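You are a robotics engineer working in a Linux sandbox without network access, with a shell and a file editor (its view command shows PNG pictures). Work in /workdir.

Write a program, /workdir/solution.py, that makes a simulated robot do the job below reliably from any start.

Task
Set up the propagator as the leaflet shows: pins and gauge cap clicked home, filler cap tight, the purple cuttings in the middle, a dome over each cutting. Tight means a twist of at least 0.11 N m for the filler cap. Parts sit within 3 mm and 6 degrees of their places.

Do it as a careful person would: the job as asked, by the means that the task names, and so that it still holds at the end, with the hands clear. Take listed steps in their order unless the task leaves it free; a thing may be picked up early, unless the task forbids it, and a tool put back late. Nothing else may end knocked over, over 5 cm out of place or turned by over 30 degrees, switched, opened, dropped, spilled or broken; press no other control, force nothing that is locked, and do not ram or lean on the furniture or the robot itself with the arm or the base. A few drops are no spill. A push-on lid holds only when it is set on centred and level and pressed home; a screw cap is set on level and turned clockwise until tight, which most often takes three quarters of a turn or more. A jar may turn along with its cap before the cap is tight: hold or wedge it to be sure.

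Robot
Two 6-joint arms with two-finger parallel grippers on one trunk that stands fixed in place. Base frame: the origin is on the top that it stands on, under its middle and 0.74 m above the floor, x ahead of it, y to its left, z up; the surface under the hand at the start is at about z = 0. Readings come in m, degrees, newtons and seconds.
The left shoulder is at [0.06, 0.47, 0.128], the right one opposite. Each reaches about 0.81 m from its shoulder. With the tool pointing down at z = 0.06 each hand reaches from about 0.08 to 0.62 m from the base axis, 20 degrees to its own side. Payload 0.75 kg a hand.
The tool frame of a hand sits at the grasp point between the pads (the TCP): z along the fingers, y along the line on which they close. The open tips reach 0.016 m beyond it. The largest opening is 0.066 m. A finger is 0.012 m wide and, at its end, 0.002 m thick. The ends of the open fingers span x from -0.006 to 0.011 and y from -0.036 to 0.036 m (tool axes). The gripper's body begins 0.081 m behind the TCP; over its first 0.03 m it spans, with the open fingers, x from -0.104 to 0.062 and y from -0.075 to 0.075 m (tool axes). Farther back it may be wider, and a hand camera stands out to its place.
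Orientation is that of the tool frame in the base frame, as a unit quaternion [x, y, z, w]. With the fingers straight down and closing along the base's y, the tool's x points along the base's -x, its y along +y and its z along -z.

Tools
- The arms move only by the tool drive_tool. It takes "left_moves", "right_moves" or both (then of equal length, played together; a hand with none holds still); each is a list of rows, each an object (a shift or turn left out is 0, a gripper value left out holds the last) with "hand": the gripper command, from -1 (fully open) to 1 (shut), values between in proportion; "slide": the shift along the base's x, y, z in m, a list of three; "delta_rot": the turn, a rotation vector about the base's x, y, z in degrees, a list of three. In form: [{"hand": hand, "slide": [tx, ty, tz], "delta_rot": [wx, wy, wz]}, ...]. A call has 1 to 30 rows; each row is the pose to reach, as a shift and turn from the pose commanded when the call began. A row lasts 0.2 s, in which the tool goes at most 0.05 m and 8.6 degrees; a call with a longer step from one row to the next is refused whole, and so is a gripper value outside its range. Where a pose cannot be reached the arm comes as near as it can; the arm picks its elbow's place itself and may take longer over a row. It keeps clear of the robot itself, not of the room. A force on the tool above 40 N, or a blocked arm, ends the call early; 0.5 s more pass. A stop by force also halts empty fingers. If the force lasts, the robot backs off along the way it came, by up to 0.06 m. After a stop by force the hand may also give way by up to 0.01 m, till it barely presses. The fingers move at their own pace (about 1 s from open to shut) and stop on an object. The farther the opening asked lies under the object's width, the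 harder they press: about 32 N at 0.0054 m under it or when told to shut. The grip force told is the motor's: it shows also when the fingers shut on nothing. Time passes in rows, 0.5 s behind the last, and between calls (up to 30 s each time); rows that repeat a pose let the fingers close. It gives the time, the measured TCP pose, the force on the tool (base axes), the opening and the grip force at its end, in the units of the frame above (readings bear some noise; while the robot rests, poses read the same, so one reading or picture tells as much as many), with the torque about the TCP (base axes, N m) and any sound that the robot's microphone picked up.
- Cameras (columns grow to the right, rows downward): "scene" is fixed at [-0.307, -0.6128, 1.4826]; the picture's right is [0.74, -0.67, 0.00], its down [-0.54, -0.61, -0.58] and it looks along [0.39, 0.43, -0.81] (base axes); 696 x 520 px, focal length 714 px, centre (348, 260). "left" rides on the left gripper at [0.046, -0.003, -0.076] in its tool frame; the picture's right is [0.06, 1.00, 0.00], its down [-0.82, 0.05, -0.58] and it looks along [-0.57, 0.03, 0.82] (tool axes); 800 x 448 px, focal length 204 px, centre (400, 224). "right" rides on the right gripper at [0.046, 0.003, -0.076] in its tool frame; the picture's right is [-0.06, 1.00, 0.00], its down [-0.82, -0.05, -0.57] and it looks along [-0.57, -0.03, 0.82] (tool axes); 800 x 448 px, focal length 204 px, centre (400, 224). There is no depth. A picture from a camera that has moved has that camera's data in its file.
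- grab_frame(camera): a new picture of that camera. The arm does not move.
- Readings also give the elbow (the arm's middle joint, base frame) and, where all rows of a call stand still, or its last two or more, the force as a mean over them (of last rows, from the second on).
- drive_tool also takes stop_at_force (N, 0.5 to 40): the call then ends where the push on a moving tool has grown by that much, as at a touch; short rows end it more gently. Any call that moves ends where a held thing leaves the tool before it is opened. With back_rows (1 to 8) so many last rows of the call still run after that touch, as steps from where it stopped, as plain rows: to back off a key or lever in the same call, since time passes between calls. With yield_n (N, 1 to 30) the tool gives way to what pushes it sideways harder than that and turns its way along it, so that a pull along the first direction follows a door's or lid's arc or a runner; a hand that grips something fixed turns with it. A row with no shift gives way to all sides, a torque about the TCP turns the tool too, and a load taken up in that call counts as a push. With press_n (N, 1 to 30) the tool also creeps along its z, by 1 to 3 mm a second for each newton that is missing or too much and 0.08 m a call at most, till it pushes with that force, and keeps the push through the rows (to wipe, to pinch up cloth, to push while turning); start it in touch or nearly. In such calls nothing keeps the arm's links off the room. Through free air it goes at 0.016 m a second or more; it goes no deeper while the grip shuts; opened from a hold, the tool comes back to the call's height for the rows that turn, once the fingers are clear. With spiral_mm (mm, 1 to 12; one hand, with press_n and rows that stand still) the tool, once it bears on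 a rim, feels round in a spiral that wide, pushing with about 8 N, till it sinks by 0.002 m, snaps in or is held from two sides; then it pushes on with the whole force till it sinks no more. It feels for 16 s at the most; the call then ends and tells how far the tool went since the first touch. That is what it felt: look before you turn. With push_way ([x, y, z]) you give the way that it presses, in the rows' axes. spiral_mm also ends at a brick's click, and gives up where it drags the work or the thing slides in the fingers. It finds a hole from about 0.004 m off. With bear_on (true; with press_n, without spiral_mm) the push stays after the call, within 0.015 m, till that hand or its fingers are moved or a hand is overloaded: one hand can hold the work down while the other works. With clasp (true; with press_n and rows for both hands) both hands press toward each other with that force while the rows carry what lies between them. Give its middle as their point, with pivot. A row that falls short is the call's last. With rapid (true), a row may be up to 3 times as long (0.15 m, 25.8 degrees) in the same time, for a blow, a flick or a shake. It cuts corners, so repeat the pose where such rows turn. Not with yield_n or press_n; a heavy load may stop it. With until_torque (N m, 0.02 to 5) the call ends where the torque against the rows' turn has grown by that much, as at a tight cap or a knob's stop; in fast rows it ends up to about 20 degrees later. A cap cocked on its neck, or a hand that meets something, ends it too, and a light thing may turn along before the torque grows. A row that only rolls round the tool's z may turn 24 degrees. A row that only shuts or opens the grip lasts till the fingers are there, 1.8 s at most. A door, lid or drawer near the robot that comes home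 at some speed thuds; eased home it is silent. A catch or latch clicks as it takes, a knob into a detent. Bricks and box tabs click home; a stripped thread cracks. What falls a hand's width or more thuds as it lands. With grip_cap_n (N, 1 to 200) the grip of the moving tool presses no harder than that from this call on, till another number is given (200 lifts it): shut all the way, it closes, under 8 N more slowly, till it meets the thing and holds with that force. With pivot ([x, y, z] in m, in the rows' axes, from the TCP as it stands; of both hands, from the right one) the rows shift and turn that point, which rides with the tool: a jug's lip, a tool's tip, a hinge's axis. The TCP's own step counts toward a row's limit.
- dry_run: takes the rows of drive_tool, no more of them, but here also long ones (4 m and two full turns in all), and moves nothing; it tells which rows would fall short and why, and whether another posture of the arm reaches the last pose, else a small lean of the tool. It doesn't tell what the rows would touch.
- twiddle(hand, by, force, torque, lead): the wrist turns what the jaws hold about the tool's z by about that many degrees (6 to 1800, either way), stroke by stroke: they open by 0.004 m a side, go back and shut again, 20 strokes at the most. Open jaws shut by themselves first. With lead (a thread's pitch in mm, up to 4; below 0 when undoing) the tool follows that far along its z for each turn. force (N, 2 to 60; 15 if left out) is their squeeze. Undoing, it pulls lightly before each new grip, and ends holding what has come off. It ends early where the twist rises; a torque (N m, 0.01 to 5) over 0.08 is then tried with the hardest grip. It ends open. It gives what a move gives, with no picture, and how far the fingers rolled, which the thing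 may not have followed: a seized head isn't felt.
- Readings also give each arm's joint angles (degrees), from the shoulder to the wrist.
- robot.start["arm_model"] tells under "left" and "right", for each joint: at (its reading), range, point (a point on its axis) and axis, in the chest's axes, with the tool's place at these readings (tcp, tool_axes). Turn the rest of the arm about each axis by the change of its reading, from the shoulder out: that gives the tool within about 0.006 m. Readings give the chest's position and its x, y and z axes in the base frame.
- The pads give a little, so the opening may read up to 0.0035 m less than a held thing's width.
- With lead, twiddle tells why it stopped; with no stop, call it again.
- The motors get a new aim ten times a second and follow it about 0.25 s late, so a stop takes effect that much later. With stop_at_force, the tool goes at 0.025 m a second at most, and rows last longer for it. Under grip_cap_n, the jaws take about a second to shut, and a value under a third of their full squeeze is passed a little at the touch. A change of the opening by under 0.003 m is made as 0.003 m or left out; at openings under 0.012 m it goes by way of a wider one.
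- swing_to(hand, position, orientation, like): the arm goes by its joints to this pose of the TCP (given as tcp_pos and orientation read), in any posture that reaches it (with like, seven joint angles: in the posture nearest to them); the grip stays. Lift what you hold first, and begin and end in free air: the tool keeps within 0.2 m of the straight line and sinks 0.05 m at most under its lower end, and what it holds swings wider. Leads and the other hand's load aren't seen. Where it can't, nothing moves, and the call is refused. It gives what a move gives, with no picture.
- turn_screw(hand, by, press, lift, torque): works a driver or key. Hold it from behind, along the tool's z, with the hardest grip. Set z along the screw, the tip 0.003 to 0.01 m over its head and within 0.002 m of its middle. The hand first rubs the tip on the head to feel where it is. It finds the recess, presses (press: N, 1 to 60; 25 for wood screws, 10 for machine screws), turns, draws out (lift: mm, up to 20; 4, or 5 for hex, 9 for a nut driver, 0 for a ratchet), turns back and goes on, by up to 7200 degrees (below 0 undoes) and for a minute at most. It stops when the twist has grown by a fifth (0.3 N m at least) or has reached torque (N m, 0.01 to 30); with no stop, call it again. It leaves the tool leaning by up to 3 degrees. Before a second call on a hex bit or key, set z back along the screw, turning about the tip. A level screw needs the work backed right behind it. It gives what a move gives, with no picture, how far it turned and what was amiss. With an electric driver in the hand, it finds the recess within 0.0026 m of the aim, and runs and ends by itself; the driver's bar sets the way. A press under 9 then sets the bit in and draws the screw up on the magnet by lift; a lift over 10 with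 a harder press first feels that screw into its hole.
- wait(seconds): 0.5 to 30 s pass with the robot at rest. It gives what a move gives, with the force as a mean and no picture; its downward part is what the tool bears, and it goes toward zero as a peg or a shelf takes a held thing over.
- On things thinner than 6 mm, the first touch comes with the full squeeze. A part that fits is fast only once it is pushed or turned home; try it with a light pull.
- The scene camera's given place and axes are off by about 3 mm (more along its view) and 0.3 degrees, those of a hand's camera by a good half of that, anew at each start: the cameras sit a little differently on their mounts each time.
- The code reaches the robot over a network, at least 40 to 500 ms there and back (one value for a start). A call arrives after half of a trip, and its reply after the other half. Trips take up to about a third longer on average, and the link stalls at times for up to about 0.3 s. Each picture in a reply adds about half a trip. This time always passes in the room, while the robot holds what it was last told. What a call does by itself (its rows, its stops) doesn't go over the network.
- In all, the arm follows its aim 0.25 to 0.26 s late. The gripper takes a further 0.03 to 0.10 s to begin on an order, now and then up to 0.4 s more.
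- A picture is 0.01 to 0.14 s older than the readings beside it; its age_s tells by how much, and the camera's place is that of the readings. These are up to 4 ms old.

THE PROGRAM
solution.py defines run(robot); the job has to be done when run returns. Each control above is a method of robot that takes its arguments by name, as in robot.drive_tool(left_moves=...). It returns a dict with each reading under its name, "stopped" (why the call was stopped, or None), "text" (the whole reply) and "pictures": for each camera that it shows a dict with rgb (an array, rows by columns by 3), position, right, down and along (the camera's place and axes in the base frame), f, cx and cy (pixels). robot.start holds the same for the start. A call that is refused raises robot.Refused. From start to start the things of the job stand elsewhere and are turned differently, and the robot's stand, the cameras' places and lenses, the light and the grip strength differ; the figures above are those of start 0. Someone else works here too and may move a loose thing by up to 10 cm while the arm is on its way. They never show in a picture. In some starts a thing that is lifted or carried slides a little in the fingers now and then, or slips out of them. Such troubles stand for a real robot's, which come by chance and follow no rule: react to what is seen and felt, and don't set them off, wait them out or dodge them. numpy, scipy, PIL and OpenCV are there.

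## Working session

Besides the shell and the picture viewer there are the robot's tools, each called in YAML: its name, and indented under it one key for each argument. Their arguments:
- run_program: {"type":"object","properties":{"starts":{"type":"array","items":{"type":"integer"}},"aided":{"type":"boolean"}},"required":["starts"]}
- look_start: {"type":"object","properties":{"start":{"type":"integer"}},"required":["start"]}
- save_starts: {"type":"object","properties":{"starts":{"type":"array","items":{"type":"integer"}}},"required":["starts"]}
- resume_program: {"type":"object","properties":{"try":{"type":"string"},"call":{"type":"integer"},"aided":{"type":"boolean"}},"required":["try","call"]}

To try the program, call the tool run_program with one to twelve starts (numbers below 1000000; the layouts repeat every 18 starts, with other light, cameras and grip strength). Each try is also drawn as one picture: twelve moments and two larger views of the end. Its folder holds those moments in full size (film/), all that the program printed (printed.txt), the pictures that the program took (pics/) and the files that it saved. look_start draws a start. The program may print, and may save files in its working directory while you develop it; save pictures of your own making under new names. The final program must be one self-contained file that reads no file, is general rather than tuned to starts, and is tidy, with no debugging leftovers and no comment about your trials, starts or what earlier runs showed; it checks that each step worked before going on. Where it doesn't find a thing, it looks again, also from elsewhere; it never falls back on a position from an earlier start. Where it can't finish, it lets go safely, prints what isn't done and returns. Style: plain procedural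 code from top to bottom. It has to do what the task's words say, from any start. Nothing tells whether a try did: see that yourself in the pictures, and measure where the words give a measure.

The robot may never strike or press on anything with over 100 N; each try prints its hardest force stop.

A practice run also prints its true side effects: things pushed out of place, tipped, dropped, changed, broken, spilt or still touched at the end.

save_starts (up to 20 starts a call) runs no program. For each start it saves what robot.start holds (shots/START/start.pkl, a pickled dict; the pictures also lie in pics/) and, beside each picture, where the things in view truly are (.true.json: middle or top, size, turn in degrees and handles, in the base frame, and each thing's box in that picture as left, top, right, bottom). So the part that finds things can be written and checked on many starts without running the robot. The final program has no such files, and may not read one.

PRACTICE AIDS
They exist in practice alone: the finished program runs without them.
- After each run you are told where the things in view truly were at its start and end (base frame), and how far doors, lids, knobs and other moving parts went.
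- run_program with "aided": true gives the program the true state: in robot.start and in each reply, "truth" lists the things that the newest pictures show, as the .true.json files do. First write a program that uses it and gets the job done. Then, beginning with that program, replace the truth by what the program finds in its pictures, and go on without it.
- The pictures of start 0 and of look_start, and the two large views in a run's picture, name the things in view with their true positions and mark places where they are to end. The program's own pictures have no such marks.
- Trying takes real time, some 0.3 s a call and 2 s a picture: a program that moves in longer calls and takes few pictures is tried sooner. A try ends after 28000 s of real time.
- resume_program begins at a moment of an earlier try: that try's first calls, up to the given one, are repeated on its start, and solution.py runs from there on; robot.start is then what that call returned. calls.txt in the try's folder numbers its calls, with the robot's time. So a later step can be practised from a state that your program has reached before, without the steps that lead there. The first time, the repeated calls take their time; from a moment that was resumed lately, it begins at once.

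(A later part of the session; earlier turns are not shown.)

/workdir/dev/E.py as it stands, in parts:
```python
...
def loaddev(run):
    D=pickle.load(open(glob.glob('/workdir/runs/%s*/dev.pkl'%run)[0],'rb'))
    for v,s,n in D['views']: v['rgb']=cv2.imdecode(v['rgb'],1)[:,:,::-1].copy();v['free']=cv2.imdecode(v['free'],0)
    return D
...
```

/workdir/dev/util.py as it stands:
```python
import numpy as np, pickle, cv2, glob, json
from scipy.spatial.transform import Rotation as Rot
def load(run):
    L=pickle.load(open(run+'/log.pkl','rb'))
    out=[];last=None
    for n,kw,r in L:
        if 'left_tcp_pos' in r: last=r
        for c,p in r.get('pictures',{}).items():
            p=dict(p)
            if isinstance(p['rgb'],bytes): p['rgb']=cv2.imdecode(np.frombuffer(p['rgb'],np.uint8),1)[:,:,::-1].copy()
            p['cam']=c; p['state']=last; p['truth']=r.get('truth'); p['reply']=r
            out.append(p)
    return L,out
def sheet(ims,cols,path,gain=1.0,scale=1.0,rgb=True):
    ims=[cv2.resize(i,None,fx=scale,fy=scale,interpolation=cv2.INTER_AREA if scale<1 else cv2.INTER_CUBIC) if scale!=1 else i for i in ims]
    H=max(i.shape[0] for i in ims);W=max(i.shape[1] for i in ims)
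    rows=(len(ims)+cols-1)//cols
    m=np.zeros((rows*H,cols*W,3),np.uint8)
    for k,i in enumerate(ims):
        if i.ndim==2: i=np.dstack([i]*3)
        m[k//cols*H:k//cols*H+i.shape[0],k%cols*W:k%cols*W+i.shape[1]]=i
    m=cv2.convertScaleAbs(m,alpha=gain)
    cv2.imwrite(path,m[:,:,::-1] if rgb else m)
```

```bash
cd /workdir && cat src/f_job.py
```

```text
# ---------------------------------------------------------------- looking round

# The tool's x, y, z, yaw and lean for a round of pictures of the whole table.
SURVEY = {
    'right': [(0.25, 0, 0.22, 90, 15), (0.3, -0.05, 0.2, 45, 20), (0.27, -0.05, 0.24, 0, 0), (0.15, -0.14, 0.22, 0, -10),
              (0.12, -0.22, 0.18, 75, 0), (0.18, -0.2, 0.2, 120, 0), (0.33, -0.25, 0.2, 90, 0), (0.48, -0.2, 0.19, 150, 0),
              (0.42, -0.08, 0.2, 70, 15), (0.38, -0.14, 0.2, 0, 0), (0.46, -0.2, 0.2, 0, 15), (0.42, -0.3, 0.2, -20, 10)],
    'left': [(0.27, 0.2, 0.2, 0, 0), (0.16, 0.2, 0.22, 0, -10), (0.2, 0.17, 0.2, -90, 0), (0.32, 0.1, 0.18, -60, 15),
             (0.38, 0.2, 0.22, 0, 0), (0.46, 0.22, 0.2, 0, 15), (0.36, 0.3, 0.2, -100, 0), (0.1, 0.2, 0.18, 0, 0),
             (0.14, 0.24, 0.18, -180, 0), (0.26, 0.33, 0.18, -140, -10), (0.3, 0.45, 0.22, -90, 0),
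             (0.28, 0.6, 0.18, -90, 0), (0.45, 0.6, 0.18, -90, 0), (0.43, 0.5, 0.22, 0, 0), (0.28, 0.52, 0.22, 0, 0),
             (0.35, 0.5, 0.2, 80, 0)]}


def pictures_from(hand, tools):
    views = []
    make_way_for(hand)
    grip(hand, MAX_OPENING)
    for tool in tools:
        while clearance(height_maps(), apply(tool, gripper_points(MAX_OPENING))) < 20 * MM and tool[2, 3] < 0.3:
            tool = shifted(tool, UP * 0.02)
        try:
            travel(hand, tool)
        except Setback:
            pass
        views.append(look(hand))
        world['open view'][hand] = views[-1]
    return views


def survey(turned=0):
    return [view for hand, stations in SURVEY.items() for view in pictures_from(
        hand, [pose((x, y, z), tool_axes(yaw + turned, lean)) for x, y, z, yaw, lean in stations])]


def look_around(spot):
    """Pictures of one spot from four sides, as far as the nearer arm gets there."""
    hand, stations = min(HANDS, key=lambda hand: norm(spot - SHOULDER[hand])), []
    ways = [turn(UP * bearing * DEG)[:, 0] for bearing in range(0, 360, 30)]
    around = spot + np.mgrid[-1:2:2, -1:2:2, -1:2:2].reshape(3, -1).T * 0.015
    for offset, yaw in [(reach * way, yaw) for reach in (0.05, 0.1, 0.16) for way in ways for yaw in range(0, 360, 30)]:
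        tool = pose([*(spot + offset)[:2], 0.17], tool_axes(yaw))
        joints = joints_for(hand, tool)
        if comfortable(joints) and min(norm((tool[:3, 3] - foot)[:2]) for foot in (SHOULDER[hand], 0)) > 0.17:
            view = dict(world['open view'][hand], joints=joints)
            camera = camera_pose(view)
            if sample(view['free'], project(view, camera, around)[0]).all():
                stations.append((camera[:2, 3] - spot[:2], joints[5], tool))
    chosen = {min(range(len(stations)), key=lambda k: norm(stations[k][0] - 0.13 * way[:2]) + 0.01 * abs(stations[k][1]))
              for way in ways[::3] if stations}
    return pictures_from(hand, [stations[k][2] for k in sorted(chosen, key=lambda k: stations[k][1])])


def sight(view, part, *doubts, least=0.5, caution=0.05):
    """Find a part in a view, allowing in turn for each of these doubts about its pose. The best fit is kept,
    but one that needs the larger doubts has to be better by the caution."""
    start, best, slots = remember(), (least, None), part['slots']
    for k, sigma in enumerate(doubts[:1] + doubts):
        handicap = 0.05 * k + (caution - 0.05) * (k > 1)
        if best[0] > 0.95 - handicap:
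            break
        loosen(slots, sigma)
        spread = world['cov'][np.ix_(slots, slots)] + 1e-10 * np.eye(6)
        share, change = match(view, part, rough=k > 0) or 0, (world['mean'] - start[0])[slots]
        merit = share - handicap - 0.01 * max(change @ np.linalg.solve(spread, change) - 9, 0)
        if merit > best[0]:
            best = merit, remember()
        recall(start)
    if best[1]:
        recall(best[1])
    return bool(best[1])


def forget(part):
    world['parts'] = [other for other in world['parts'] if other is not part]


def still_there(part, views):
    nearest, memory = clearest_views(part, views, 3), remember()
    shares = [match(view, part, least=2) for view in nearest]
    recall(memory)
    shares = [share for share in shares if share is not None]
    return len(shares) < 2 or max(shares) > 0.35


def search(kind, suspect=None, turned=0):
    """Look again: round the last known place of a part that gave trouble, or else all over the table."""
    spot = middle(suspect) if suspect else None
    views = look_around(spot) if suspect else survey(turned)
    for part in world['parts']:
        if part is suspect or not part['done'] and (not suspect or norm(middle(part) - spot) < 0.15) \
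                and not still_there(part, views):
            forget(part)
    known = len(world['parts'])
    find_parts(views, missing_kinds(), spot, [(kind, part_pose(suspect), doubt(2, 2, 3, 3))] if suspect else [])
    for part in world['parts'][known:]:
        for view in clearest_views(part, views, 4):
            begin_view(view)
            match(view, part, (2, 1.5), least=0.5)
        around = np.hypot(TABLE_X[:, None] - middle(part)[0], TABLE_Y - middle(part)[1]) < RADIUS[part['kind']] + 15 * MM
        world['room'][around] = np.minimum(world['room'][around], RACK_HEIGHT * in_rack(part['kind'], own_pose(part)))


def find_base():
    """If the trough has been lost from sight: find it, or the deck on it, at its new place."""
    if world['base lost']:
        base = (placed('deck') + placed('trough'))[0]
        old, views = part_pose(base), look_around(middle(base))
        found = [try_sighting(*sighting, views) for sighting in sightings(views, [base['kind']], middle(base), old[2, 3])
                 if sighting[1][:3, 0] @ old[:3, 0] > 0]
        quality, frame = max(found + [(0.0, old)], key=lambda entry: entry[0])
        require(quality > 0.3, 'the trough is not to be seen')
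        set_part(base, frame, doubt(2, 0.05, 0.1, 1))
        watch_base(clearest_views(base, views, 1)[0])


# ---------------------------------------------------------------- taking and setting down

# For each kind (mm): how well it is lined up, how far above its final place it counts as in, and where it is let go.
FIT = {'deck': (1.0, 3.5, 0.5), 'pin': (0.6, 17.5, 9), 'filler cap': (0.7, 8, 3), 'tube': (0.6, 47, 1.5),
       'float': (0.8, 65, 2), 'gauge cap': (0.6, 6.5, 3), 'pot': (1.5, 6, 1), 'cutting': (1.5, 8, 3), 'dome': (0.9, 5.5, 1)}
# How far a part may be seen from its final place: sideways and upwards (mm), and in tilt (degrees).
LIMITS = np.array([2.5, 2.5, 5])
# The rise in torque over that of the free thread at which the filler cap counts as tight (N m).
TIGHT = 0.16


def placed(kind):
    return [part for part in of_kind(kind) if part['done']]


def site_pose(site):
    """Where the leaflet wants a part: on the trough for the deck, and on the deck for everything else."""
    kind, along, height = site[:3]
    return part_pose(placed('trough' if kind == 'deck' else 'deck')[0]) @ pose([along * MM, 0, height * MM])


def watch_base(view):
    """Measure the trough again, or the deck once that is on it; all that is in place goes along with it."""
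    base = (placed('deck') + placed('trough'))[0]
    world['base lost'] = not sight(view, base, doubt(0.3, 0.05, 0.02, 0.1), doubt(1.5, 0.5, 0.05, 0.5),
                                   doubt(5, 0.1, 0.05, 2), least=0.45 if base['kind'] == 'deck' else 0.6)
    require(not world['base lost'], 'the trough has moved')
    for part in world['parts']:
        if part['done'] and part is not base:
            frame = site_pose(part['site']) if 'site' in part else shifted(part_pose(base), -UP * base['site'][2] * MM)
            set_part(part, frame, doubt(0.5, 0.5, 0.5, 1))


def grip_doubt(part, across, along, pivot):
    """How a held part may be off: across the pads and along its own axis (mm), and pivoted between them (degrees)."""
    held = own_pose(part)
    turns = jacobian(apply(held, UP * HOLD[part['kind']][0] * MM), np.eye(3), held[:3, 3])
    shifts = np.column_stack([np.diag([across, across / 3, across]), held[:3, 2] * along]) * MM
    return np.hstack([np.vstack([shifts, 0 * shifts]), turns * [across * 0.7, pivot, across * 0.7] * DEG])


def sight_held(view, part):
    doubts = [grip_doubt(part, *sizes) for sizes in ((0.1, 0.1, 0.2), (0.7, 2.5, 6), (1.5, 6, 18))]
    return view['opening'] > HOLD[part['kind']][1] * MM / 2 and sight(view, part, *doubts, least=0.3, caution=0.2)


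def leaves_in_hand(view, part, half):
    """A patch of the picture around the leaves of a held cutting, bright where they are."""
    centre = project(view, camera_pose(view), apply(pose_in_view(part, view), UP * 0.066))[0]
    return cv2.getRectSubPix(cv2.GaussianBlur(likeness(view, 'leaf'), (0, 0), 2), (2 * half, 2 * half), centre.tolist())


def check_held(view, part):
    """A cutting's dark plug shows too poorly in the fingers, so its leaves have to be where they were at the grip."""
    if part['kind'] == 'cutting':
        fits = cv2.matchTemplate(leaves_in_hand(view, part, 85), part['leaves'], cv2.TM_CCOEFF_NORMED)
        _, fit, _, corner = cv2.minMaxLoc(fits)
        require(fit > 0.55 and norm(np.array(corner) - 30) < 10, 'the cutting has slipped')
    else:
        require(sight_held(view, part), f'the {part["kind"]} is not in the fingers')


def take_hold(hand, part, take):
    kind = part['kind']
    _, width, squeeze = HOLD[kind]
    tilted = part_pose(part)[2, 2] < 0.85
    doubts = [doubt(across, 0.05, 0.05, across * (2 if tilted else 0.3)) for across in (0.5, 4)]

    def tool():
        return off_the_table(squared(part) @ take)

    def is_there(least):
        view = look(hand)
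        return sight(view, part, *doubts, least=least) or kind == 'cutting' and leaf_shares(part, [view]).max() > 0.7

    hover = apply(part_pose(part), hull_points(kind))[:, 2].max() - apply(tool(), UP * TIP)[2] + 15 * MM
    grip(hand, width * MM + SPARE_OPENING)
    travel(hand, shifted(tool(), UP * hover))
    require(is_there(0.5), f'the {kind} is not where it was')
    settle(hand, shifted(tool(), UP * (hover - 8 * MM)), 2 * MM, (0, 0))
    require(descend(hand, shifted(tool(), UP * 2.5 * MM)), f'the fingers do not get down to the {kind}')
    require(is_there(0.4), f'the {kind} has moved')
    for higher in (0, 2 * MM):
        grip(hand, width * MM + SPARE_OPENING)
        settle(hand, shifted(tool(), UP * higher), 1.3 * MM, [0] * 6, upright=1)
        excess = grip(hand, 0, squeeze) / MM - width
        if excess < 2:
            break
    require(-(10 if kind == 'cutting' else 4.5) < excess < 2, f'the fingers missed the {kind}')
    held = inverse(tool_pose(hand)) @ part_pose(part)
    part['origin'] = part_pose(part), tool_pose(hand)
    set_part(part, shifted(held, [0, -apply(held, UP * HOLD[kind][0] * MM)[1], 0]), np.zeros(6), hand)
    loosen(part['slots'], grip_doubt(part, 0.6, 0.3, 2))
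    if kind == 'cutting':
        part['leaves'] = leaves_in_hand(look(hand), part, 55)


def pick(hand, part, take):
    take_hold(hand, part, take)
    rise(hand, 0.04 if in_rack(part['kind'], part['origin'][0]) else 0.025, 0.01)
    require(world['reply'][hand + '_width'] > HOLD[part['kind']][1] * MM / 2, f'the {part["kind"]} has slipped out')
    if part['kind'] != 'float':
        check_held(look(hand), part)


def holding_at(part, frame, axes):
    """The tool's pose, turned about like these axes, that brings a held part to this pose."""
    held = own_pose(part)
    if part['kind'] == 'deck':
        return frame @ inverse(held)
    axes = turn(np.cross(axes @ held[:3, 2], frame[:3, 2])) @ axes
    return pose(frame[:3, 3] - axes @ held[:3, 3], axes)


def let_go(hand, part, frame):
    kind = part['kind']
    grip(hand, HOLD[kind][1] * MM + SPARE_OPENING)
    set_part(part, frame, doubt(0.7, 0.5, 1, 0.5))
    rise(hand, apply(frame, hull_points(kind))[:, 2].max() - apply(tool_pose(hand), UP * TIP)[2] + 30 * MM, 0.01)


def set_aside(hand, part, place, put):
    """Set the held part down on the table, or back in its rack."""
    gap = 0.035 if in_rack(part['kind'], place) else 0.012
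    travel(hand, shifted(holding_at(part, place, put[:3, :3]), UP * gap))
    sight_held(look(hand), part)
    put = off_the_table(holding_at(part, place, put[:3, :3]))
    settle(hand, shifted(put, UP * (gap - 6 * MM)), 1 * MM)
    descend(hand, put)
    let_go(hand, part, place)


# ---------------------------------------------------------------- putting together

def watch_both(hand, part):
    view = look(hand)
    check_held(view, part)
    if placed('deck'):
        watch_base(view)


def is_in(part, site):
    off = inverse(site_pose(site)) @ part_pose(part)
    return norm(off[:2, 3]) < 3.5 * MM and off[2, 3] < FIT[part['kind']][1] * MM and off[2, 2] > np.cos(8 * DEG)


def line_up(hand, part, site, put, offset):
    """Hold the part at this offset from its final place, and correct by eye until it is there."""
    within = FIT[part['kind']][0] * MM
    for attempt in range(5):
        watch_both(hand, part)
        tool = shifted(holding_at(part, site_pose(site), put[:3, :3]), offset)
        off = site_pose(site)[:3, 3] + offset - part_pose(part)[:3, 3]
        turned = norm(twist_to(tool_pose(hand), tool)[3:]) / (0.5 if site[0] == 'deck' else 2)
        if norm(off[:2]) < within * (1 + 0.2 * attempt) and abs(off[2]) < 3.5 * MM and turned < DEG:
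            return
        settle(hand, tool, 0.9 * within, (4, 2, 0.5, -1))


def lower(hand, part, site, put, offset):
    descend(hand, shifted(holding_at(part, site_pose(site), put[:3, :3]), offset))


def insert(hand, part, site, put):
    """Bring the held part into its site, as far as it goes without force. If it catches, lift it and try again,
    also a little to each side: first along the camera's line of sight, where the eye is least sure."""
    kind = part['kind']
    _, inside, release = np.array(FIT[kind]) * MM
    gaps = np.array(GAPS[kind]) * MM
    if kind == 'deck':
        travel(hand, shifted(put, UP * 0.08 - put[:3, 0] * 0.035))
        watch_base(look(hand))
    travel(hand, shifted(holding_at(part, site_pose(site), put[:3, :3]), UP * (gaps[0] + 8 * MM)))
    for gap in gaps[:-1]:
        line_up(hand, part, site, put, UP * gap)
        lower(hand, part, site, put, UP * (gaps[-1] + 2 * MM))
    across = 1.7 * MM * unit(put[:3, 1] * [1, 1, 0])
    along = np.cross(UP, across)
    for aside in (0 * UP, 0 * UP, along, -along, across, -across):
        line_up(hand, part, site, put, UP * gaps[-1] + aside)
        lower(hand, part, site, put, UP * max(release, inside - 5 * MM) + aside)
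        watch_both(hand, part)
        if is_in(part, site):
            if inside - 5 * MM > release:
                lower(hand, part, site, put, UP * release + aside)
            if part_pose(part)[2, 3] < site_pose(site)[2, 3] + release + 7 * MM:
                return
        rise(hand, site_pose(site)[2, 3] + gaps[-1] + 2 * MM - part_pose(part)[2, 3], 0.01)
    raise Setback(f'the {kind} does not go in')


def screw_tight(hand, part, site):
    """Turn the cap down in quarter turns that keep clear of the pin, until the torque has risen well over the goal.
    A push from above holds the trough on the table."""
    home, torques = holding_at(part, site_pose(site), tool_pose(hand)[:3, :3]), []
    for _ in range(14):
        push(hand, shifted(home, UP * (tool_pose(hand)[2, 3] - home[2, 3] - 1 * MM)), 5)
        for _ in range(9):
            torques.append(roll(hand, 10 * DEG))
            if len(torques) > 1 and min(torques[-2:]) > np.clip(np.percentile(torques, 30), 0.05, 0.15) + TIGHT:
                return
        move(hand, tool_pose(hand), free=False)
        grip(hand, HOLD['filler cap'][1] * MM + 8 * MM)
        settle(hand, shifted(home, UP * max(tool_pose(hand)[2, 3] - home[2, 3], 0)), 1 * MM)
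        require(grip(hand, 0) > 0.025, 'the filler cap has come off')
    let_go(hand, part, site_pose(site))
    raise Setback('the filler cap does not get tight')


def fingertips_over(part, last_hand):
    """The hand and the tool's pose with which the shut fingertips rest on top of a part."""
    kind, maps = part['kind'], height_maps(part)
    top = shifted(squared(part), UP * (HEIGHT[kind] - HOLD[kind][0] * MM + TIP - PINCH[2]))
    ways = [(cost + abs(lean) / 15 + (hand != last_hand), hand, yaw, lean)
            for (hand, _), found in ways_to_hold(kind, top, maps, 0.02).items() for cost, yaw, lean in found[:2]]
    for _, hand, yaw, lean in sorted(ways):
        make_way_for(hand)
        if can_go(hand, top @ grasp(kind, yaw, lean)):
            return hand, top[:3, :3] @ tool_axes(yaw, lean)
    raise Setback(f'no hand gets to the {kind}')


def click_home(hand, part, site):
    """Push on the part's top with the shut fingertips, harder and harder until it snaps in."""
    hand, axes = fingertips_over(part, hand)

    def touching(frame):
        return pose(apply(frame, UP * HEIGHT[part['kind']]) - axes @ [PINCH[0], 0, TIP], axes)

    grip(hand, 0)
    travel(hand, shifted(touching(part_pose(part)), UP * 0.02))
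    watch_base(look(hand))
    above = max(part_pose(part)[2, 3] - site_pose(site)[2, 3], 0) + 5 * MM
    settle(hand, shifted(touching(site_pose(site)), UP * above), 1 * MM, (3, 1.5, 0))
    move(hand, touching(site_pose(site)), 0.004, free=False)
    try:
        for force in range(6, 40, 5):
            if not world['snapped']:
                push(hand, touching(site_pose(site)), force)
    except Setback:
        pass
    set_part(part, site_pose(site), doubt(0.7, 0.5, 1, 0.5))
    rise(hand, 0.03)
    return hand


def sits_right(part, site):
    off = inverse(site_pose(site)) @ part_pose(part)
    return (np.array([norm(off[:2, 3]) / MM, abs(off[2, 3]) / MM, np.arccos(min(off[2, 2], 1)) / DEG]) < LIMITS).all()


def inspect(hand, part, site):
    """See that a part which has been let go is in its place. From above, a cutting shows only its leaves."""
    grip(hand, MAX_OPENING)
    view = look(hand)
    if placed('deck'):
        watch_base(view)
    if part['kind'] == 'cutting':
        seen = leaf_shares(part, [view])[0 if part['purple'] else 1] > 0.5
    else:
        seen = sight(view, part, doubt(0.3, 0.5, 0.3, 0.2), doubt(0.7, 4, 1.5, 0.5), doubt(4, 4, 5, 2), least=0.4)
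    require(seen and sits_right(part, site), f'the {part["kind"]} does not sit right')


def bring(part, site):
    """One go at a part. Returns whether it is in its place, or has only been set aside for another grasp."""
    kind, clicks = part['kind'], part['kind'] in ('pin', 'gauge cap')
    if not clicks and kind != 'filler cap' and sits_right(part, site):
        return True
    hand, take, put, place = plan_transfer(part, site_pose(site))
    if kind == 'filler cap' and is_in(part, site):
        take_hold(hand, part, inverse(squared(part)) @ put)
    elif not (clicks and is_in(part, site)):
        pick(hand, part, take)
        if place is not None:
            set_aside(hand, part, place, put)
            return False
        world['snapped'] = False
        insert(hand, part, site, put)
    if kind == 'filler cap':
        screw_tight(hand, part, site)
    if part['hand']:
        let_go(hand, part, part_pose(part) if clicks else site_pose(site))
    for _ in range(2):
        if clicks and not world['snapped']:
            hand = click_home(hand, part, site)
    inspect(hand, part, site)
    if clicks and not world['snapped']:
        print(f'the {kind} is pressed right down, but no snap was heard')
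    return True


def free_hands():
    """Put back whatever is still held, and lift both hands clear."""
    for part in [part for part in world['parts'] if part['hand']]:
        hand, tool, places = part['hand'], tool_pose(part['hand']), [part['origin']]
        if part['kind'] == 'cutting' and part_pose(part)[2, 2] > 0.85:
            places = [(place, tool) for place in resting_places(part, height_maps())
                      if comfortable(joints_for(hand, holding_at(part, place, tool[:3, :3])))] + places
        try:
            require(world['reply'][hand + '_width'] > HOLD[part['kind']][1] * MM / 2, 'it has slipped out')
            set_aside(hand, part, *places[0])
        except Setback:
            set_part(part, part_pose(part), doubt(5, 5, 5, 5))
    for hand in HANDS:
        if tool_pose(hand)[2, 3] < 0.2:
            grip(hand, min(world['reply'][hand + '_width'] + 8 * MM, MAX_OPENING))
            rise(hand, 0.06, 0.01)


def install(site):
    """Bring a part to its site, starting over after each setback. Returns whether it is there."""
    kind, suspect, searches, known = site[0], None, 0, len(of_kind(site[0]))
    world['tried'] = []
    for _ in range(12):
        try:
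            if suspect:
                free_hands()
                find_base()
                search(kind, suspect)
                suspect = None
            parts = [part for part in of_kind(kind) if not part['done'] and part['purple'] == ('purple' in site)]
            if not parts or len(of_kind(kind)) < known:
                if searches == 2:
                    break
                searches += 1
                search(kind, turned=25 * searches)
                continue
            suspect = min(parts, key=lambda part: norm(middle(part) - site_pose(site)[:3, 3]))
            if bring(suspect, site):
                suspect.update(done=True, site=site)
                return True
            suspect = None
        except Setback as trouble:
            print(f'{trouble}; trying again')
    return False


# The leaflet's steps: the kind of part, its place along the deck and the height of its foot (mm).
SITES = ([('deck', 0, 52)] + [('pin', x, -6.2) for x in PIN_X]
         + [('filler cap', NECK_X, 15.5), ('tube', TUBE_X, -36.2), ('float', TUBE_X, -34.2), ('gauge cap', TUBE_X, 27.8)]
         + [('pot', x, -10.2) for x in POT_X]
         + [('cutting', x, -8.2, colour) for x, colour in zip(POT_X, ('green', 'purple', 'purple', 'green'))]
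         + [('dome', x, 18.6) for x in POT_X])


def prepare(robot):
    """Look over the table until the deck and the trough are found."""
    for turned in (0, 25, -25):
        reset_world()
        world.update(robot=robot, room=np.zeros((len(TABLE_X), len(TABLE_Y))))
        call('wait', seconds=0.5)
        for hand in HANDS:
            regain_aim(hand)
        understand(survey(turned))
        if of_kind('deck') and of_kind('trough'):
            of_kind('trough')[0]['done'] = True
            return
    raise Setback('the deck and the trough are not to be found')


def open_sites():
    return [site for site in SITES if not any(part.get('site') == site and part['done'] for part in world['parts'])]


def assemble():
    for site in open_sites():
        require(install(site), f'the {site[0]} cannot be put in its place')


def withdraw():
    for step in (free_hands, lambda: make_way_for('left'), lambda: make_way_for('right')):
        try:
            step()
        except Setback as trouble:
            print(trouble)


def run(robot):
    try:
        prepare(robot)
        assemble()
    except Setback as trouble:
        print(trouble)
    withdraw()
    print('not done: ' + ', '.join(site[0] for site in open_sites()) if open_sites() else 'the propagator is set up')
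```

```bash
cd /workdir && ls dev | head -80; cat dev/E.py; cat dev/show.py; cat dev/sh.sh; cat mk.sh; cat sm.sh; cat o.sh
```

```text
E.py
base0.py
ctl0.py
dims.json
dims.pkl
dims.py
expA.py
expB.py
expC.py
feat.py
fing.py
fit1.py
fr.py
fr2.py
fr3.py
geo0.py
kin.py
kin0.py
plot.py
s0.py
sfm.py
sh.sh
shim.py
show.py
sub.py
t1.py
t10.py
t11.py
t12.py
t13.py
t14.py
t15.py
t16.py
t17.py
t18.py
t19.py
t2.py
t20.py
t21.py
t22.py
t23.py
t24.py
t25.py
t26.py
t27.py
t28.py
t3.py
t4.py
t5.py
t6.py
t7.py
t8.py
t9.py
trace.py
tx.py
util.py
x_cap.py
x_push.py
import sys,os,time
from util import load,sheet,pickle,glob,json
for f in sorted(glob.glob('/workdir/src/[a-z]_*.py')): exec(compile(open(f).read(),f,'exec'))
np.set_printoptions(suppress=True,linewidth=200,precision=2)
def bright(im,v): return (255*np.clip(im/v['white']*.8,0,1)**.8).astype(np.uint8)
def overlay(view,edges,size=400,offs=None,box=None):
    u=edges['pixels']
    if len(u)==0: return np.zeros((size,size,3),np.uint8)
    c=(u.min(0)+u.max(0))/2;r=(u.max(0)-u.min(0)).max()/2+8
    if box is not None: c,r=box
    S=size/2/r;M=np.array([[S,0,size/2-S*c[0]],[0,S,size/2-S*c[1]]])
    im=bright(cv2.warpAffine(view['rgb'],M,(size,size),flags=cv2.INTER_CUBIC),view)
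    for k,(p,n,i) in enumerate(zip(u,edges['normals'],edges['inside'])):
        q=p*S+M[:,2];col=(255,255,0) if i=='' else (0,255,255) if i in('ring','clear') else (255,0,255)
        cv2.circle(im,tuple(np.round(q*16).astype(int)),20,col,-1,cv2.LINE_AA,4)
    return im
KIND={'propagator trough':'trough','propagator deck':'deck','wick pot':'pot','green cutting':'cutting','purple cutting':'cutting','plant dome':'dome','gauge tube':'tube','gauge float':'float'}
def truth_frame(t): return pose([*t['centre'][:2],t['foot_top_z'][0]],turn(UP*t['yaw']*DEG))
def lying(c,yaw,kind): 
    R=turn(UP*yaw*DEG)@turn([0,np.pi/2,0]);return pose(np.array([c[0],c[1],RADIUS[kind]])-R[:,2]*HEIGHT[kind]/2,R)
def views_of(run):
    L,P=load('/workdir/runs/'+run);return L,[make_view(p['cam'],p,p['state']) if p['cam']!='scene' else None for p in P]
def loadw(run):
    w,V,L=pickle.load(open('/tmp/w_%s.pkl'%run,'rb'));world.clear();world.update(w)
    T={}
    for n,kw,r in L:
        for t in r.get('truth') or []: T[(t['name'],tuple(t['centre']))]=t
    return V,L,list(T.values())
def crops(V,point,n=4,size=220,rad=.06,colour=None,part=None):
    point=np.array(point,float);out=[]
    c=[]
    for v in V:
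        C=camera_pose(v);u,d=project(v,C,point[None])
        if d[0]>.02 and sample(v['free'],u)[0]: c.append((norm(point-C[:3,3]),len(c),v,u[0],d[0]))
    for _,_,v,u,d in sorted(c)[:n]:
        r=rad*v['f']/d;S=size/2/r;M=np.array([[S,0,size/2-S*u[0]],[0,S,size/2-S*u[1]]])
        if part is not None: im=overlay(v,part_edges(part,v),size,box=(u,r))
        elif colour: im=np.dstack([(255*np.clip(cv2.warpAffine(likeness(v,colour),M,(size,size)),0,1)).astype(np.uint8)]*3)
        else: im=bright(cv2.warpAffine(v['rgb'],M,(size,size),flags=cv2.INTER_CUBIC),v)
        out.append(im)
    return out+[np.zeros((size,size,3),np.uint8)]*(n-len(out))
def loaddev(run):
    D=pickle.load(open(glob.glob('/workdir/runs/%s*/dev.pkl'%run)[0],'rb'))
    for v,s,n in D['views']: v['rgb']=cv2.imdecode(v['rgb'],1)[:,:,::-1].copy();v['free']=cv2.imdecode(v['free'],0)
    return D
def restore(s):
    world.clear();world.update(pickle.loads(s));world['cache']={}
    if world.get('room') is not None: world['room']=world['room']*1e-3
from E import *
# show.py RUN cols size  v[:kind[:radius_mm]] ...   (kind '-' = no overlay)
D=loaddev(sys.argv[1]);cols=int(sys.argv[2]);size=int(sys.argv[3]);ims=[]
for a in sys.argv[4:]:
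    a=a.split(':');n=int(a[0]);v=D['views'][n][0];s=D['views'][n][1] or next((x[1] for x in D['views'][n::-1] if x[1]),None) or list(D['cps'].values())[0];restore(s)
    kinds=a[1].replace('_',' ').split(',') if len(a)>1 else [];C=camera_pose(v);T=true_tool(v['hand'],v['joints'])
    ps=[p for p in world['parts'] if p['kind'] in kinds and p['hand'] in(None,v['hand'])]
    if len(a)>2:
        c=project(v,C,apply(pose_in_view(([p for p in ps if p['hand']] or [min([p for p in ps if p['kind']==kinds[0]],key=lambda p:norm(middle(p)-T[:3,3]))])[0],v),[[0,0,float(a[3][1:] or 0)*MM]]) if len(a)>3 and a[3][0]=='f' else apply(T,[PINCH+[0,0,float(a[3])*MM if len(a)>3 else 0]]))[0][0];r=float(a[2]);W=H=size;S=size/2/r
    else: c=np.array([400,224]);S=size/800;W,H=size,int(448*S)
    M=np.array([[S,0,W/2-S*c[0]],[0,S,H/2-S*c[1]]]);im=bright(cv2.warpAffine(v["rgb"],M,(W,H),flags=cv2.INTER_CUBIC)*float(os.environ.get("G",1)),v)
    for p in ps:
        e=part_edges(p,v)
        if not len(e['pixels']): continue
        off,cl=edge_offsets(v,e,1.5)
        for u,o,k in zip(e['pixels'],off,cl): cv2.circle(im,tuple(np.round((u*S+M[:,2])*16).astype(int)),18,(0,255,0) if k>.5 and abs(o)<1 else (255,0,255),-1,cv2.LINE_AA,4)
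    cv2.putText(im,a[0],(3,15),0,.5,(255,255,0));ims.append(im)
sheet(ims,cols,'/workdir/v/a.png')
#!/bin/bash
# sh.sh cols size "RUN v.. v.." "RUN v.." : stacked sheets
c=$1;s=$2;shift 2;k=0;rm -f /tmp/sh_*.png
for a in "$@"; do set -- $a; r=$1; shift; python show.py $r $c $s "$@"; cp ../v/a.png /tmp/sh_$k.png; k=$((k+1)); done
python -c "
import cv2,numpy as np,glob
cv2.imwrite('/workdir/v/a.png',np.vstack([cv2.imread(f) for f in sorted(glob.glob('/tmp/sh_*.png'))]))"
#!/bin/bash
# mk.sh [python lines]  -> dev solution.py
cd /workdir; cat src/[a-z]_*.py dev/shim.py dev/trace.py > solution.py; for l in "$@"; do echo "$l" >> solution.py; done; python -c "import ast;ast.parse(open('solution.py').read())"
#!/bin/bash
# sm.sh RUN : one-screen summary of each start of a run
for d in /workdir/runs/$1*/; do echo "#### $(basename $d) $(grep -c '^== INSTALL' $d/out.txt) sites; last: $(grep '^== INSTALL' $d/out.txt | tail -1 | cut -c11-40) $(grep -o "MISSING.*" $d/out.txt | head -1) $(grep '^cpu' $d/out.txt | tail -1)"; grep "^!!\|REFUSED\|Error\|drive_tool\]\|swing_to\]\|BLOCKED\|LEG" $d/out.txt | grep -v "heard: snap$" | cut -c1-${W:-130} | head -${2:-8}; done
#!/bin/bash
# o.sh RUN [first line] [count]
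cat /workdir/runs/$1*/out.txt | grep -v "^PARTS\|^CHECK\|^cpu\|^end_sh\|^    \+[~^a-z]" | cut -c1-${W:-330} | tail -n +${2:-1} | head -${3:-110}
```

```bash
cd /workdir && ls runs | tail -20; ls runs/028_start26 | head; cat dev/shim.py dev/trace.py 2>/dev/null | head -220
```

```text
025_start0
026_start1
026_start2
026_start3
026_start4
026_start5
026_start8
027_start1
027_start2
027_start3
027_start4
027_start5
027_start8
028_start20
028_start21
028_start22
028_start23
028_start24
028_start26
good_028.py
calls.txt
dev.pkl
film
film.png
out.txt
pics
printed.txt
solution.py


# ======== dev shim
import pickle, time, traceback, os
LOG=[];OUT=[]
def say(*a): OUT.append(' '.join(str(np.round(x,2)) if isinstance(x,(np.ndarray,float)) else str(x) for x in a))
np.set_printoptions(suppress=True,linewidth=200)
_call=call
def call(name,**kw):
    try: r=_call(name,**kw)
    except Setback as e: say('   REFUSED',str(e)[:200]);raise
    rr={k:v for k,v in r.items() if k!='pictures'}
    LOG.append((name,kw,rr))
    extra=[l for l in r['text'].split('\n') if l and not l.startswith(('time','left_','right_','chest','left joints','right joints','taken','every row is in','stops so far'))]
    if extra: say('   [%d %s]'%(CALL0+len(LOG)-1,name),' | '.join(extra)[:330])
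    return r
CALL0=0
VIEWS=[]
def snapshot(): return pickle.dumps({k:v for k,v in world.items() if k not in('robot','cache','room','reply','views','maps','open view')})
_look=look
def look(hand):
    v=_look(hand);close_view();v['n']=len(VIEWS);VIEWS.append([v,None,CALL0+len(LOG)-1]);return v
def close_view(): pass
_match=match
QUIET=[0]
def match(view,part=None,*a,**k):
    s=_match(view,part,*a,**k)
    if not QUIET[0] and 'n' in view and view['n']<len(VIEWS) and VIEWS[view['n']][0] is view: VIEWS[view['n']][1]=snapshot()
    return s
def quiet(name):
    f=globals()[name]
    def g(*a,**k):
        QUIET[0]+=1;t=time.process_time()
        try: return f(*a,**k)
        finally: QUIET[0]-=1;say('cpu',name,time.process_time()-t) if not QUIET[0] else 0
    globals()[name]=g
for n in ('understand','find_parts'): quiet(n)
def checkpoint(tag):
    n=CALL0+len(LOG)-1;say('CHECKPOINT',tag,n)
    w={k:v for k,v in world.items() if k not in('robot','cache','reply','views','maps')};w['open view']={h:dict(v,rgb=None) for h,v in w['open view'].items()};w['room']=None if w['room'] is None else (w['room']*1e3).astype(np.int16)
    CPS[n]=pickle.dumps(w)
CPS={}
def dump():
    vs=[(dict(v,rgb=cv2.imencode('.jpg',v['rgb'][:,:,::-1],[1,98,cv2.IMWRITE_JPEG_SAMPLING_FACTOR,cv2.IMWRITE_JPEG_SAMPLING_FACTOR_444])[1],free=cv2.imencode('.png',v['free'])[1]),s,n) for v,s,n in VIEWS]
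    pickle.dump(dict(log=LOG,views=vs,cps=CPS,moves=MOVES),open('dev.pkl','wb'));open('out.txt','w').write('\n'.join(OUT)+'\n')
def fix_racked():
    for p in world['parts']:
        F=own_pose(p)
        if p['kind']=='cutting' and not p['done'] and F[2,2]>.9: set_part(p,pose([*F[:2,3],.005*(abs(F[1,3]-.43)<.01)]),doubt(1,.3,1,1))
def pp(p):
    F=part_pose(p);return '%s@%s'%(p['kind'],np.round(middle(p)*1e3).astype(int))+(' ax%s'%np.round(F[:3,2],2) if F[2,2]<.99 else '')
def wrap(name,before=None,after=None):
    f=globals()[name]
    def g(*a,**k):
        if before: before(*a,**k)
        r=f(*a,**k)
        if after: after(r,*a,**k)
        return r
    globals()[name]=g
def now(): return CALL0+len(LOG)-1
def toolstr(T): return 'yaw%d tilt%d'%(np.arctan2(-T[0,1],T[1,1])/DEG,np.arccos(-T[2,2])/DEG)
SH=[]
_m2=match
def match(view,part=None,*a,**k):
    s=_m2(view,part,*a,**k);SH.append(-1 if s is None else round(float(s),2));return s
def s0(view,part,*a,**k): SH.clear();s0.p=own_pose(part)
def s1(r,view,part,*a,**k):
    d=twist_to(s0.p,own_pose(part));VIEWS[view['n']][1]=snapshot()
    if VERBOSE or not r or max(SH)<.6 or norm(d[:3])>.0015 or norm(d[3:])>2*DEG: say('  v%d'%view['n'],'held' if part['hand'] else 'see',part['kind'],SH,'' if r else 'FAIL',np.round(d[:3]*1e3,1),np.round(d[3:]/DEG,1))
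wrap('sight',s0,s1)
wrap('understand',None,lambda r,v:say('PARTS',*['%s q%.2f;'%(pp(p),p['quality']) for p in world['parts']],'MISSING',missing_kinds()))
wrap('end_share',None,lambda r,*a:say('end_share',r))
wrap('search',lambda *a,**k:say('SEARCH',now(),'v%d'%len(VIEWS),a[0],k),lambda r,*a,**k:say('  after search',[pp(p) for p in world['parts'] if p['kind']==a[0]],missing_kinds()))
wrap('plan_transfer',None,lambda r,p,g:say('PLAN',now(),'v%d'%len(VIEWS),pp(p),r[0],'take',toolstr(squared(p)@r[1]),'put',toolstr(r[2]),'via %s'%np.round(r[3][:3,3],3) if r[3] is not None else ''))
wrap('grip',None,lambda r,h,w,*a:say('  shut',r*1e3,world['reply'][h+'_grip_force']) if w==0 else 0)
wrap('lower',None,lambda r,h,p,s,put,gap:say('  lower',np.round(gap*1e3),'off',(inverse(site_pose(s))@part_pose(p))[:3,3]*1e3))
wrap('line_up',None,lambda r,h,p,s,put,gap:say('  lined',now(),'v%d'%(len(VIEWS)-1),(inverse(site_pose(s))@part_pose(p))[:3,3]*1e3))
def mf(p,s):
    o=inverse(site_pose(s))@part_pose(p);return np.array([norm(o[:2,3])*1e3,o[2,3]*1e3,np.arccos(min(o[2,2],1))/DEG])
wrap('inspect',None,lambda r,h,p,s:say('  MISFIT',now(),'v%d'%(len(VIEWS)-1),p['kind'],mf(p,s),leaf_shares(p,[VIEWS[-1][0]]) if p['kind']=='cutting' else ''))
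wrap('descend',None,lambda r,h,t:r or say('  BLOCKED',now(),world['reply'][h+'_wrist_force']))
def lv(view,part):
    if part['kind']=='cutting':
        _,fit,_,c=cv2.minMaxLoc(cv2.matchTemplate(leaves_in_hand(view,part,85),part['leaves'],cv2.TM_CCOEFF_NORMED));VIEWS[view['n']][1]=snapshot()
        if VERBOSE or fit<.8 or norm(np.array(c)-30)>3: say('  v%d leaves'%view['n'],fit,np.array(c)-30)
wrap('check_held',lv)
wrap('push',None,lambda r,h,t,f:say('  push',now(),f,world['reply'][h+'_wrist_force'],(tool_pose(h)[:3,3]-t[:3,3])*1e3,toolstr(tool_pose(h))))
wrap('install',lambda s:(checkpoint(s),say('== INSTALL',s)))
MOVES=[]
_print=print
def print(*a): say('!!',now(),'v%d'%(len(VIEWS)-1),*a)
TQ=[]
wrap('roll',None,lambda r,*a:TQ.append(r))
wrap('screw_tight',None,lambda r,*a:say('  screwed',len(TQ),np.round(np.percentile(TQ,30),2),TQ[-6:]))
RESUME=None
VERBOSE=0
STOP=None
def run(robot):
    global CALL0
    LOG.append(('start',{},{}));t=time.process_time()
    try:
        if RESUME:
            CALL0=RESUME[1];world.update(pickle.loads(pickle.load(open(glob.glob('/workdir/runs/%s*/dev.pkl'%RESUME[0])[0],'rb'))['cps'][CALL0]))
            world.update(robot=robot,reply=robot.start,cache={},snapped=False,room=world['room']*1e-3);world['base lost']=False;world.setdefault('tried',[]);call('wait',seconds=.5)
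        else: prepare(robot)
        if STOP: del SITES[STOP:]
        assemble();withdraw();_print('ALL DONE')
    except Setback as e: print(e);withdraw()
    except Exception: say(traceback.format_exc());_print(traceback.format_exc()[-120:])
    checkpoint('end');say('cpu',time.process_time()-t);dump()
import glob

def legcheck(r,hand,goal):
    if r is None or not CHECKLEGS: return
    maps=height_maps();pts=np.vstack([gripper_points(world['reply'][hand+'_width'])]+[apply(own_pose(p),hull_points(p['kind'])) for p in world['parts'] if p['hand']==hand])
    c=[min(clearance(maps,apply(true_tool(hand,j),pts),0.) for j in leg[1:]) for leg in r]
    if c and min(c)<0: say('  LEG',now(),hand,np.array(c)*1e3)
CHECKLEGS=0
_travel=travel
def travel(hand,goal):
    global CHECKLEGS
    CHECKLEGS=1
    try: _travel(hand,goal)
    finally: CHECKLEGS=0
wrap('route',None,legcheck)
```

```bash
cd /workdir/dev && export OPENBLAS_NUM_THREADS=1; python show.py 028_start26 3 460 209:dome:110:25 238:dome:110:25 182:dome:110:25 183:dome:110:25 184:dome:110:25 186:dome:110:25; cat sub.py; cat dims.py | head -60
```

```text
def sub(f,a,b,n=1):
    p='/workdir/src/'+f+'.py' if '/' not in f else f
    import glob
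    if '/' not in f: p=glob.glob('/workdir/src/%s*.py'%f)[0]
    s=open(p).read();assert s.count(a)>=1,(f,a)
    assert n!=1 or s.count(a)==1,('many',f,a)
    open(p,'w').write(s.replace(a,b))
def between(f,a,b,new):
    import glob
    p=glob.glob('/workdir/src/%s*.py'%f)[0];s=open(p).read();i=s.index(a);j=s.index(b,i) if b else len(s);open(p,'w').write(s[:i]+new+s[j:])
from s0 import *
import re
D=dict(dz0=8,dz1=16,dhx=178,dhy=29,dnr=13,dnz=26.5,dni=10,dtr=8.25,dpr=19,dqr=3.8,
 thx=178,thy=31,tix=154,tiy=26,tqr=3.8,tfl=4,
 pa=14.7,pb=18.5,pz1=25,pf=24.5,pz2=28,pr=20,pz3=40,pi=17.6,
 ca=11,cb=14.5,cz1=18,cc=14.6,cz2=52,
 mr=24,mz=4,mi=22.4,kz0=82,kz1=92,kr=6.5,
 ur=7.5,uz1=50,uc=11.3,uz2=64,us=7.3,uz3=72,ui=5,
 fr=4.4,fz=87,br=15.5,bz=16.5,na=2,nz0=2,nr=3.5,nz1=22,nh=8.3,nz2=38)
if os.path.exists('dims.json'): D.update(json.load(open('dims.json')))
FIX=('dz0','pz3x','uz3x','fz','mi')
def solids(d):
    g=type('g',(),d)
    return {'trough':[box('side',0,59.7,g.thx,g.thy),box('white',59.7,60,g.thx,g.thy),box('hole',g.tfl,61,g.tix,g.tiy)]+[rod('hole',40,61,g.tqr,x=x) for x in PIN_X],
    'deck':[box('grey',g.dz0,g.dz1,g.dhx,g.dhy),rod('grey',g.dz1,g.dnz,g.dnr,x=NECK_X),rod('hole',g.dz0-1,g.dnz+1,g.dni,x=NECK_X),rod('hole',g.dz0-1,g.dz1+1,g.dtr,x=TUBE_X)]+[rod('hole',g.dz0-1,g.dz1+1,g.dpr,x=x) for x in POT_X]+[rod('hole',g.dz0-1,g.dz1+1,g.dqr,x=x) for x in PIN_X],
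    'pin':[rod('black',0,g.nz0,g.na,g.nr),rod('black',g.nz0,g.nz1,g.nr),rod('black',g.nz1,g.nz2,g.nh)],
    'filler cap':[rod('blue',0,g.bz,g.br)],
    'tube':[rod('green',0,g.uz1,g.ur),rod('green',g.uz1,g.uz2,g.uc),rod('green',g.uz2,g.uz3,g.us),rod('hole',-1,g.uz3+1,g.ui)],
    'float':[rod('red',0,2,3,g.fr),rod('red',2,g.fz-2,g.fr),rod('red',g.fz-2,g.fz,g.fr,3)],
    'pot':[rod('orange',0,g.pz1,g.pa,g.pb),rod('orange',g.pz1,g.pz2,g.pf),rod('orange',g.pz2,g.pz3,g.pr),rod('hole',g.pz2,g.pz3+1,g.pi)],
    'cutting':[rod('brown',0,g.cz1,g.ca,g.cb),rod('brown',g.cz1,g.cz2,g.cb,g.cc),rod('leaf',58,99,13)],
    'dome':[rod('rim',0,g.mz,g.mr),rod('hole',-1,g.mz+1,g.mi),rod('green',g.kz0,g.kz1,g.kr)]}
def setd():
    for k,s in solids(D).items(): SHAPE[k]=shape(s)
def sdf_disp(kind,X,name):
    # displacement of edge points for +0.1 mm in a dim
    b0=SHAPE[kind];b1=shape(solids(dict(D,**{name:D[name]+.1}))[kind]);d=np.zeros_like(X);done=np.zeros(len(X),bool)
    if np.allclose(b0['size'],b1['size']): return None
    for c,bx,s0,s1 in zip(b0['colour'],b0['box'],b0['size'],b1['size']):
        x,z0,z1,a,b=s0;ds=s1-s0
        if c=='leaf': continue
        if c=='hole': z0+=MM;z1-=MM
        t=(X[:,2]-z0)/(z1-z0);inz=(t>-1e-4)&(t<1+1e-4);rel=X-[x,0,0];dz=ds[1]+t*(ds[2]-ds[1])
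        if bx:
            on=inz&~done&(abs(abs(rel[:,0])-a)<1e-6)&(abs(rel[:,1])<=b);d[on,0]=np.sign(rel[on,0])*ds[3];d[on,2]=dz[on];done|=on
            on=inz&~done&(abs(abs(rel[:,1])-b)<1e-6)&(abs(rel[:,0])<=a);d[on,1]=np.sign(rel[on,1])*ds[4];d[on,2]=dz[on];done|=on
        else:
            r=norm(rel[:,:2],axis=1);on=inz&~done&(abs(r-a-t*(b-a))<1e-6)
            d[on,:2]=rel[on,:2]/r[on,None]*(ds[3]+t*(ds[4]-ds[3]))[on,None];d[on,2]=dz[on];done|=on
    return d*10
start0();setd()
V=vs('010_start0')[3:]+[v for i,v in enumerate(vs('007_start0')) if i>8]+vs('008_start0')[3:18]+vs('009_start0')[3:5]
V=[v for v in V if v]
feed(V[:21],[],kinds=('none',))
for h,o,f in (('left',[0.11,-.51,-.19,-.81,-.68,.28],[0,0,.17,-.04,-.1,0]),('right',[-.53,.15,-.2,1.06,1.22,1.02],[0,0,-.04,0,-.04,0])):
    s=world['slots'][h];world['mean'][s[OFFSET]]=np.array(o)*DEG;world['mean'][s[FLEX]]=np.array(f)*DEG
if os.path.exists('dims.pkl'): world['mean']=pickle.load(open('dims.pkl','rb'))[0]
start=world['mean'].copy();names=[k for k in D if k not in FIX];N=len(start);slop=pickle.load(open('dims.pkl','rb'))[1] if os.path.exists('dims.pkl') else np.zeros((len(V),6))
sig=np.r_[ARM_SIGMA,ARM_SIGMA,np.concatenate([doubt(1.5,.4 if p['frame'][2,3]>1e-3 else .02,1 if p['kind']=='pin' else .03,5) for p in world['parts']])]
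for it,reach in enumerate(eval(sys.argv[1])):
    M=N+len(names)+6*len(V);H=np.zeros((M,M));g=np.zeros(M);sh={};rs=[]
    for i,v in enumerate(V):
        sl=world['slots'][v['hand']][SLOP];world['mean'][sl]=slop[i];C=camera_pose(v)[:3,3];col=np.arange(N);col[sl]=N+len(names)+6*i+np.arange(6)
        for p in world['parts']+[None]:
            if p and (norm(middle(p)-C)>.33): continue
            e=part_edges(p,v) if p else finger_edges(v)
            if len(e['pixels'])<12: continue
            off,c=edge_offsets(v,e,reach);c=c*(e['inside']!='clear');T=own_pose(p) if p else true_tool(v['hand'],v['joints'])
            rows=np.einsum('ni,nij->nj',e['normals'],e['motion']);J=rows@coupling(v,T[:3,3],p,held=not p);Jd=np.zeros((len(J),len(names)))
            if p:
```

View /workdir/v/a.png

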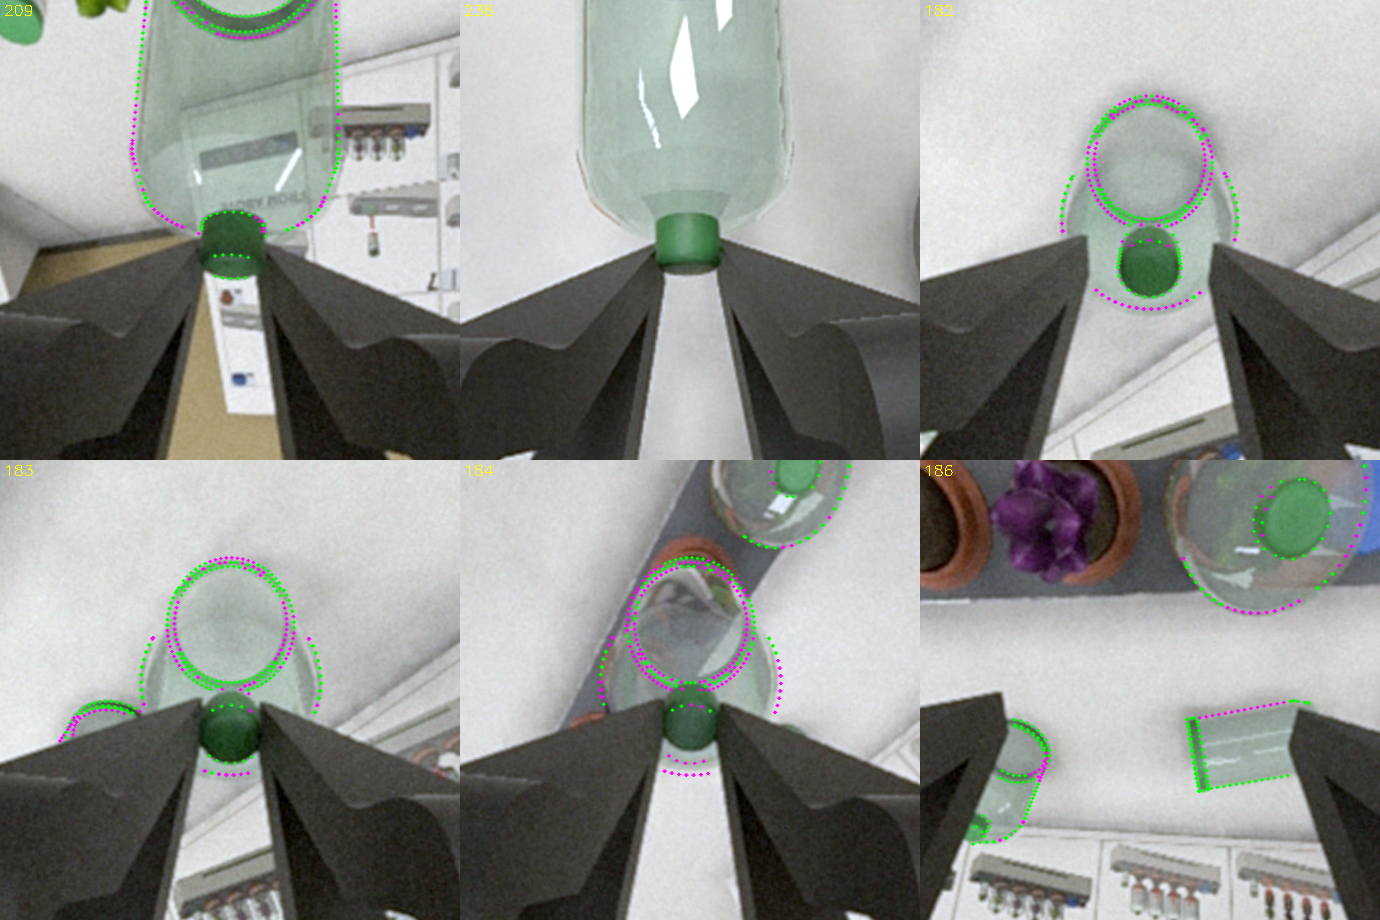

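```bash
cd /workdir/dev && export OPENBLAS_NUM_THREADS=1; cat > t29.py <<'EOF'
from E import *
D=loaddev('028_start26');ims=[]
for n,c,r in ((238,(400,130),125),(182,(400,190),75),(183,(400,190),75),(209,(400,130),125)):
    v=D['views'][n][0];size=680;S=size/2/r;M=np.array([[S,0,size/2-S*c[0]],[0,S,size/2-S*c[1]]])
    im=cv2.warpAffine(v['rgb'],M,(size,size),flags=cv2.INTER_CUBIC)/v['white']
    ims.append((255*np.clip((im-.35)/.75,0,1)).astype(np.uint8))
sheet(ims,2,'/workdir/v/a.png')
EOF
python t29.py; grep -n "dome" ../runs/028_start20/out.txt | cut -c1-200 | head -70
```

```text
4:PARTS trough@[290 140  30] q1.00; pin@[  91 -157    8] ax[ 0.91 -0.41 -0.01] q1.00; pin@[ 237 -100    8] ax[-0.71  0.71 -0.02] q0.99; filler cap@[102 303   8] q0.99; pot@[378 -97  20] q0.98; pot@[ 7
169:CHECKPOINT ('dome', -87, 18.6) 905
170:== INSTALL ('dome', -87, 18.6)
171:PLAN 907 v169 dome@[372 183  46] left take yaw-44 tilt0 put yaw-42 tilt0 
177:  MISFIT 945 v176 dome [0.64 0.22 0.3 ] 
178:CHECKPOINT ('dome', -29, 18.6) 945
179:== INSTALL ('dome', -29, 18.6)
180:PLAN 947 v177 dome@[394 255  46] left take yaw-29 tilt0 put yaw-57 tilt0 
182:  v180 held dome [0.59, 0.59, 0.56, 0.56]  [ 0.4 -0.1  0.1] [0.1 0.3 0. ]
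187:  v184 see dome [0.83, 0.85, 0.76, 0.85]  [ 0.4 -1.5  2.4] [-0.4 -0.5  0. ]
188:  MISFIT 985 v184 dome [1.58 2.47 0.58] 
189:CHECKPOINT ('dome', 29, 18.6) 985
190:== INSTALL ('dome', 29, 18.6)
191:PLAN 987 v185 dome@[393  79  46] left take yaw-44 tilt0 put yaw-57 tilt0 
197:  MISFIT 1023 v192 dome [ 0.92 -0.91  1.05] 
198:CHECKPOINT ('dome', 87, 18.6) 1023
199:== INSTALL ('dome', 87, 18.6)
200:PLAN 1025 v193 dome@[437 171  46] left take yaw-44 tilt14 put yaw-57 tilt15 
202:  v195 held dome [0.54, 0.57, 0.57, 0.57]  [-0.1 -1.1 -1.9] [ 0.7  0.  -0.2]
203:  v196 held dome [0.52, 0.52, 0.53, 0.53]  [0.  0.  0.1] [-0.  0.  0.]
204:  v197 held dome [0.51, 0.51, 0.54, 0.55]  [ 0.4 -0.   0. ] [-0.   0.2  0. ]
209:  MISFIT 1065 v200 dome [1.35 0.5  0.84] 
```

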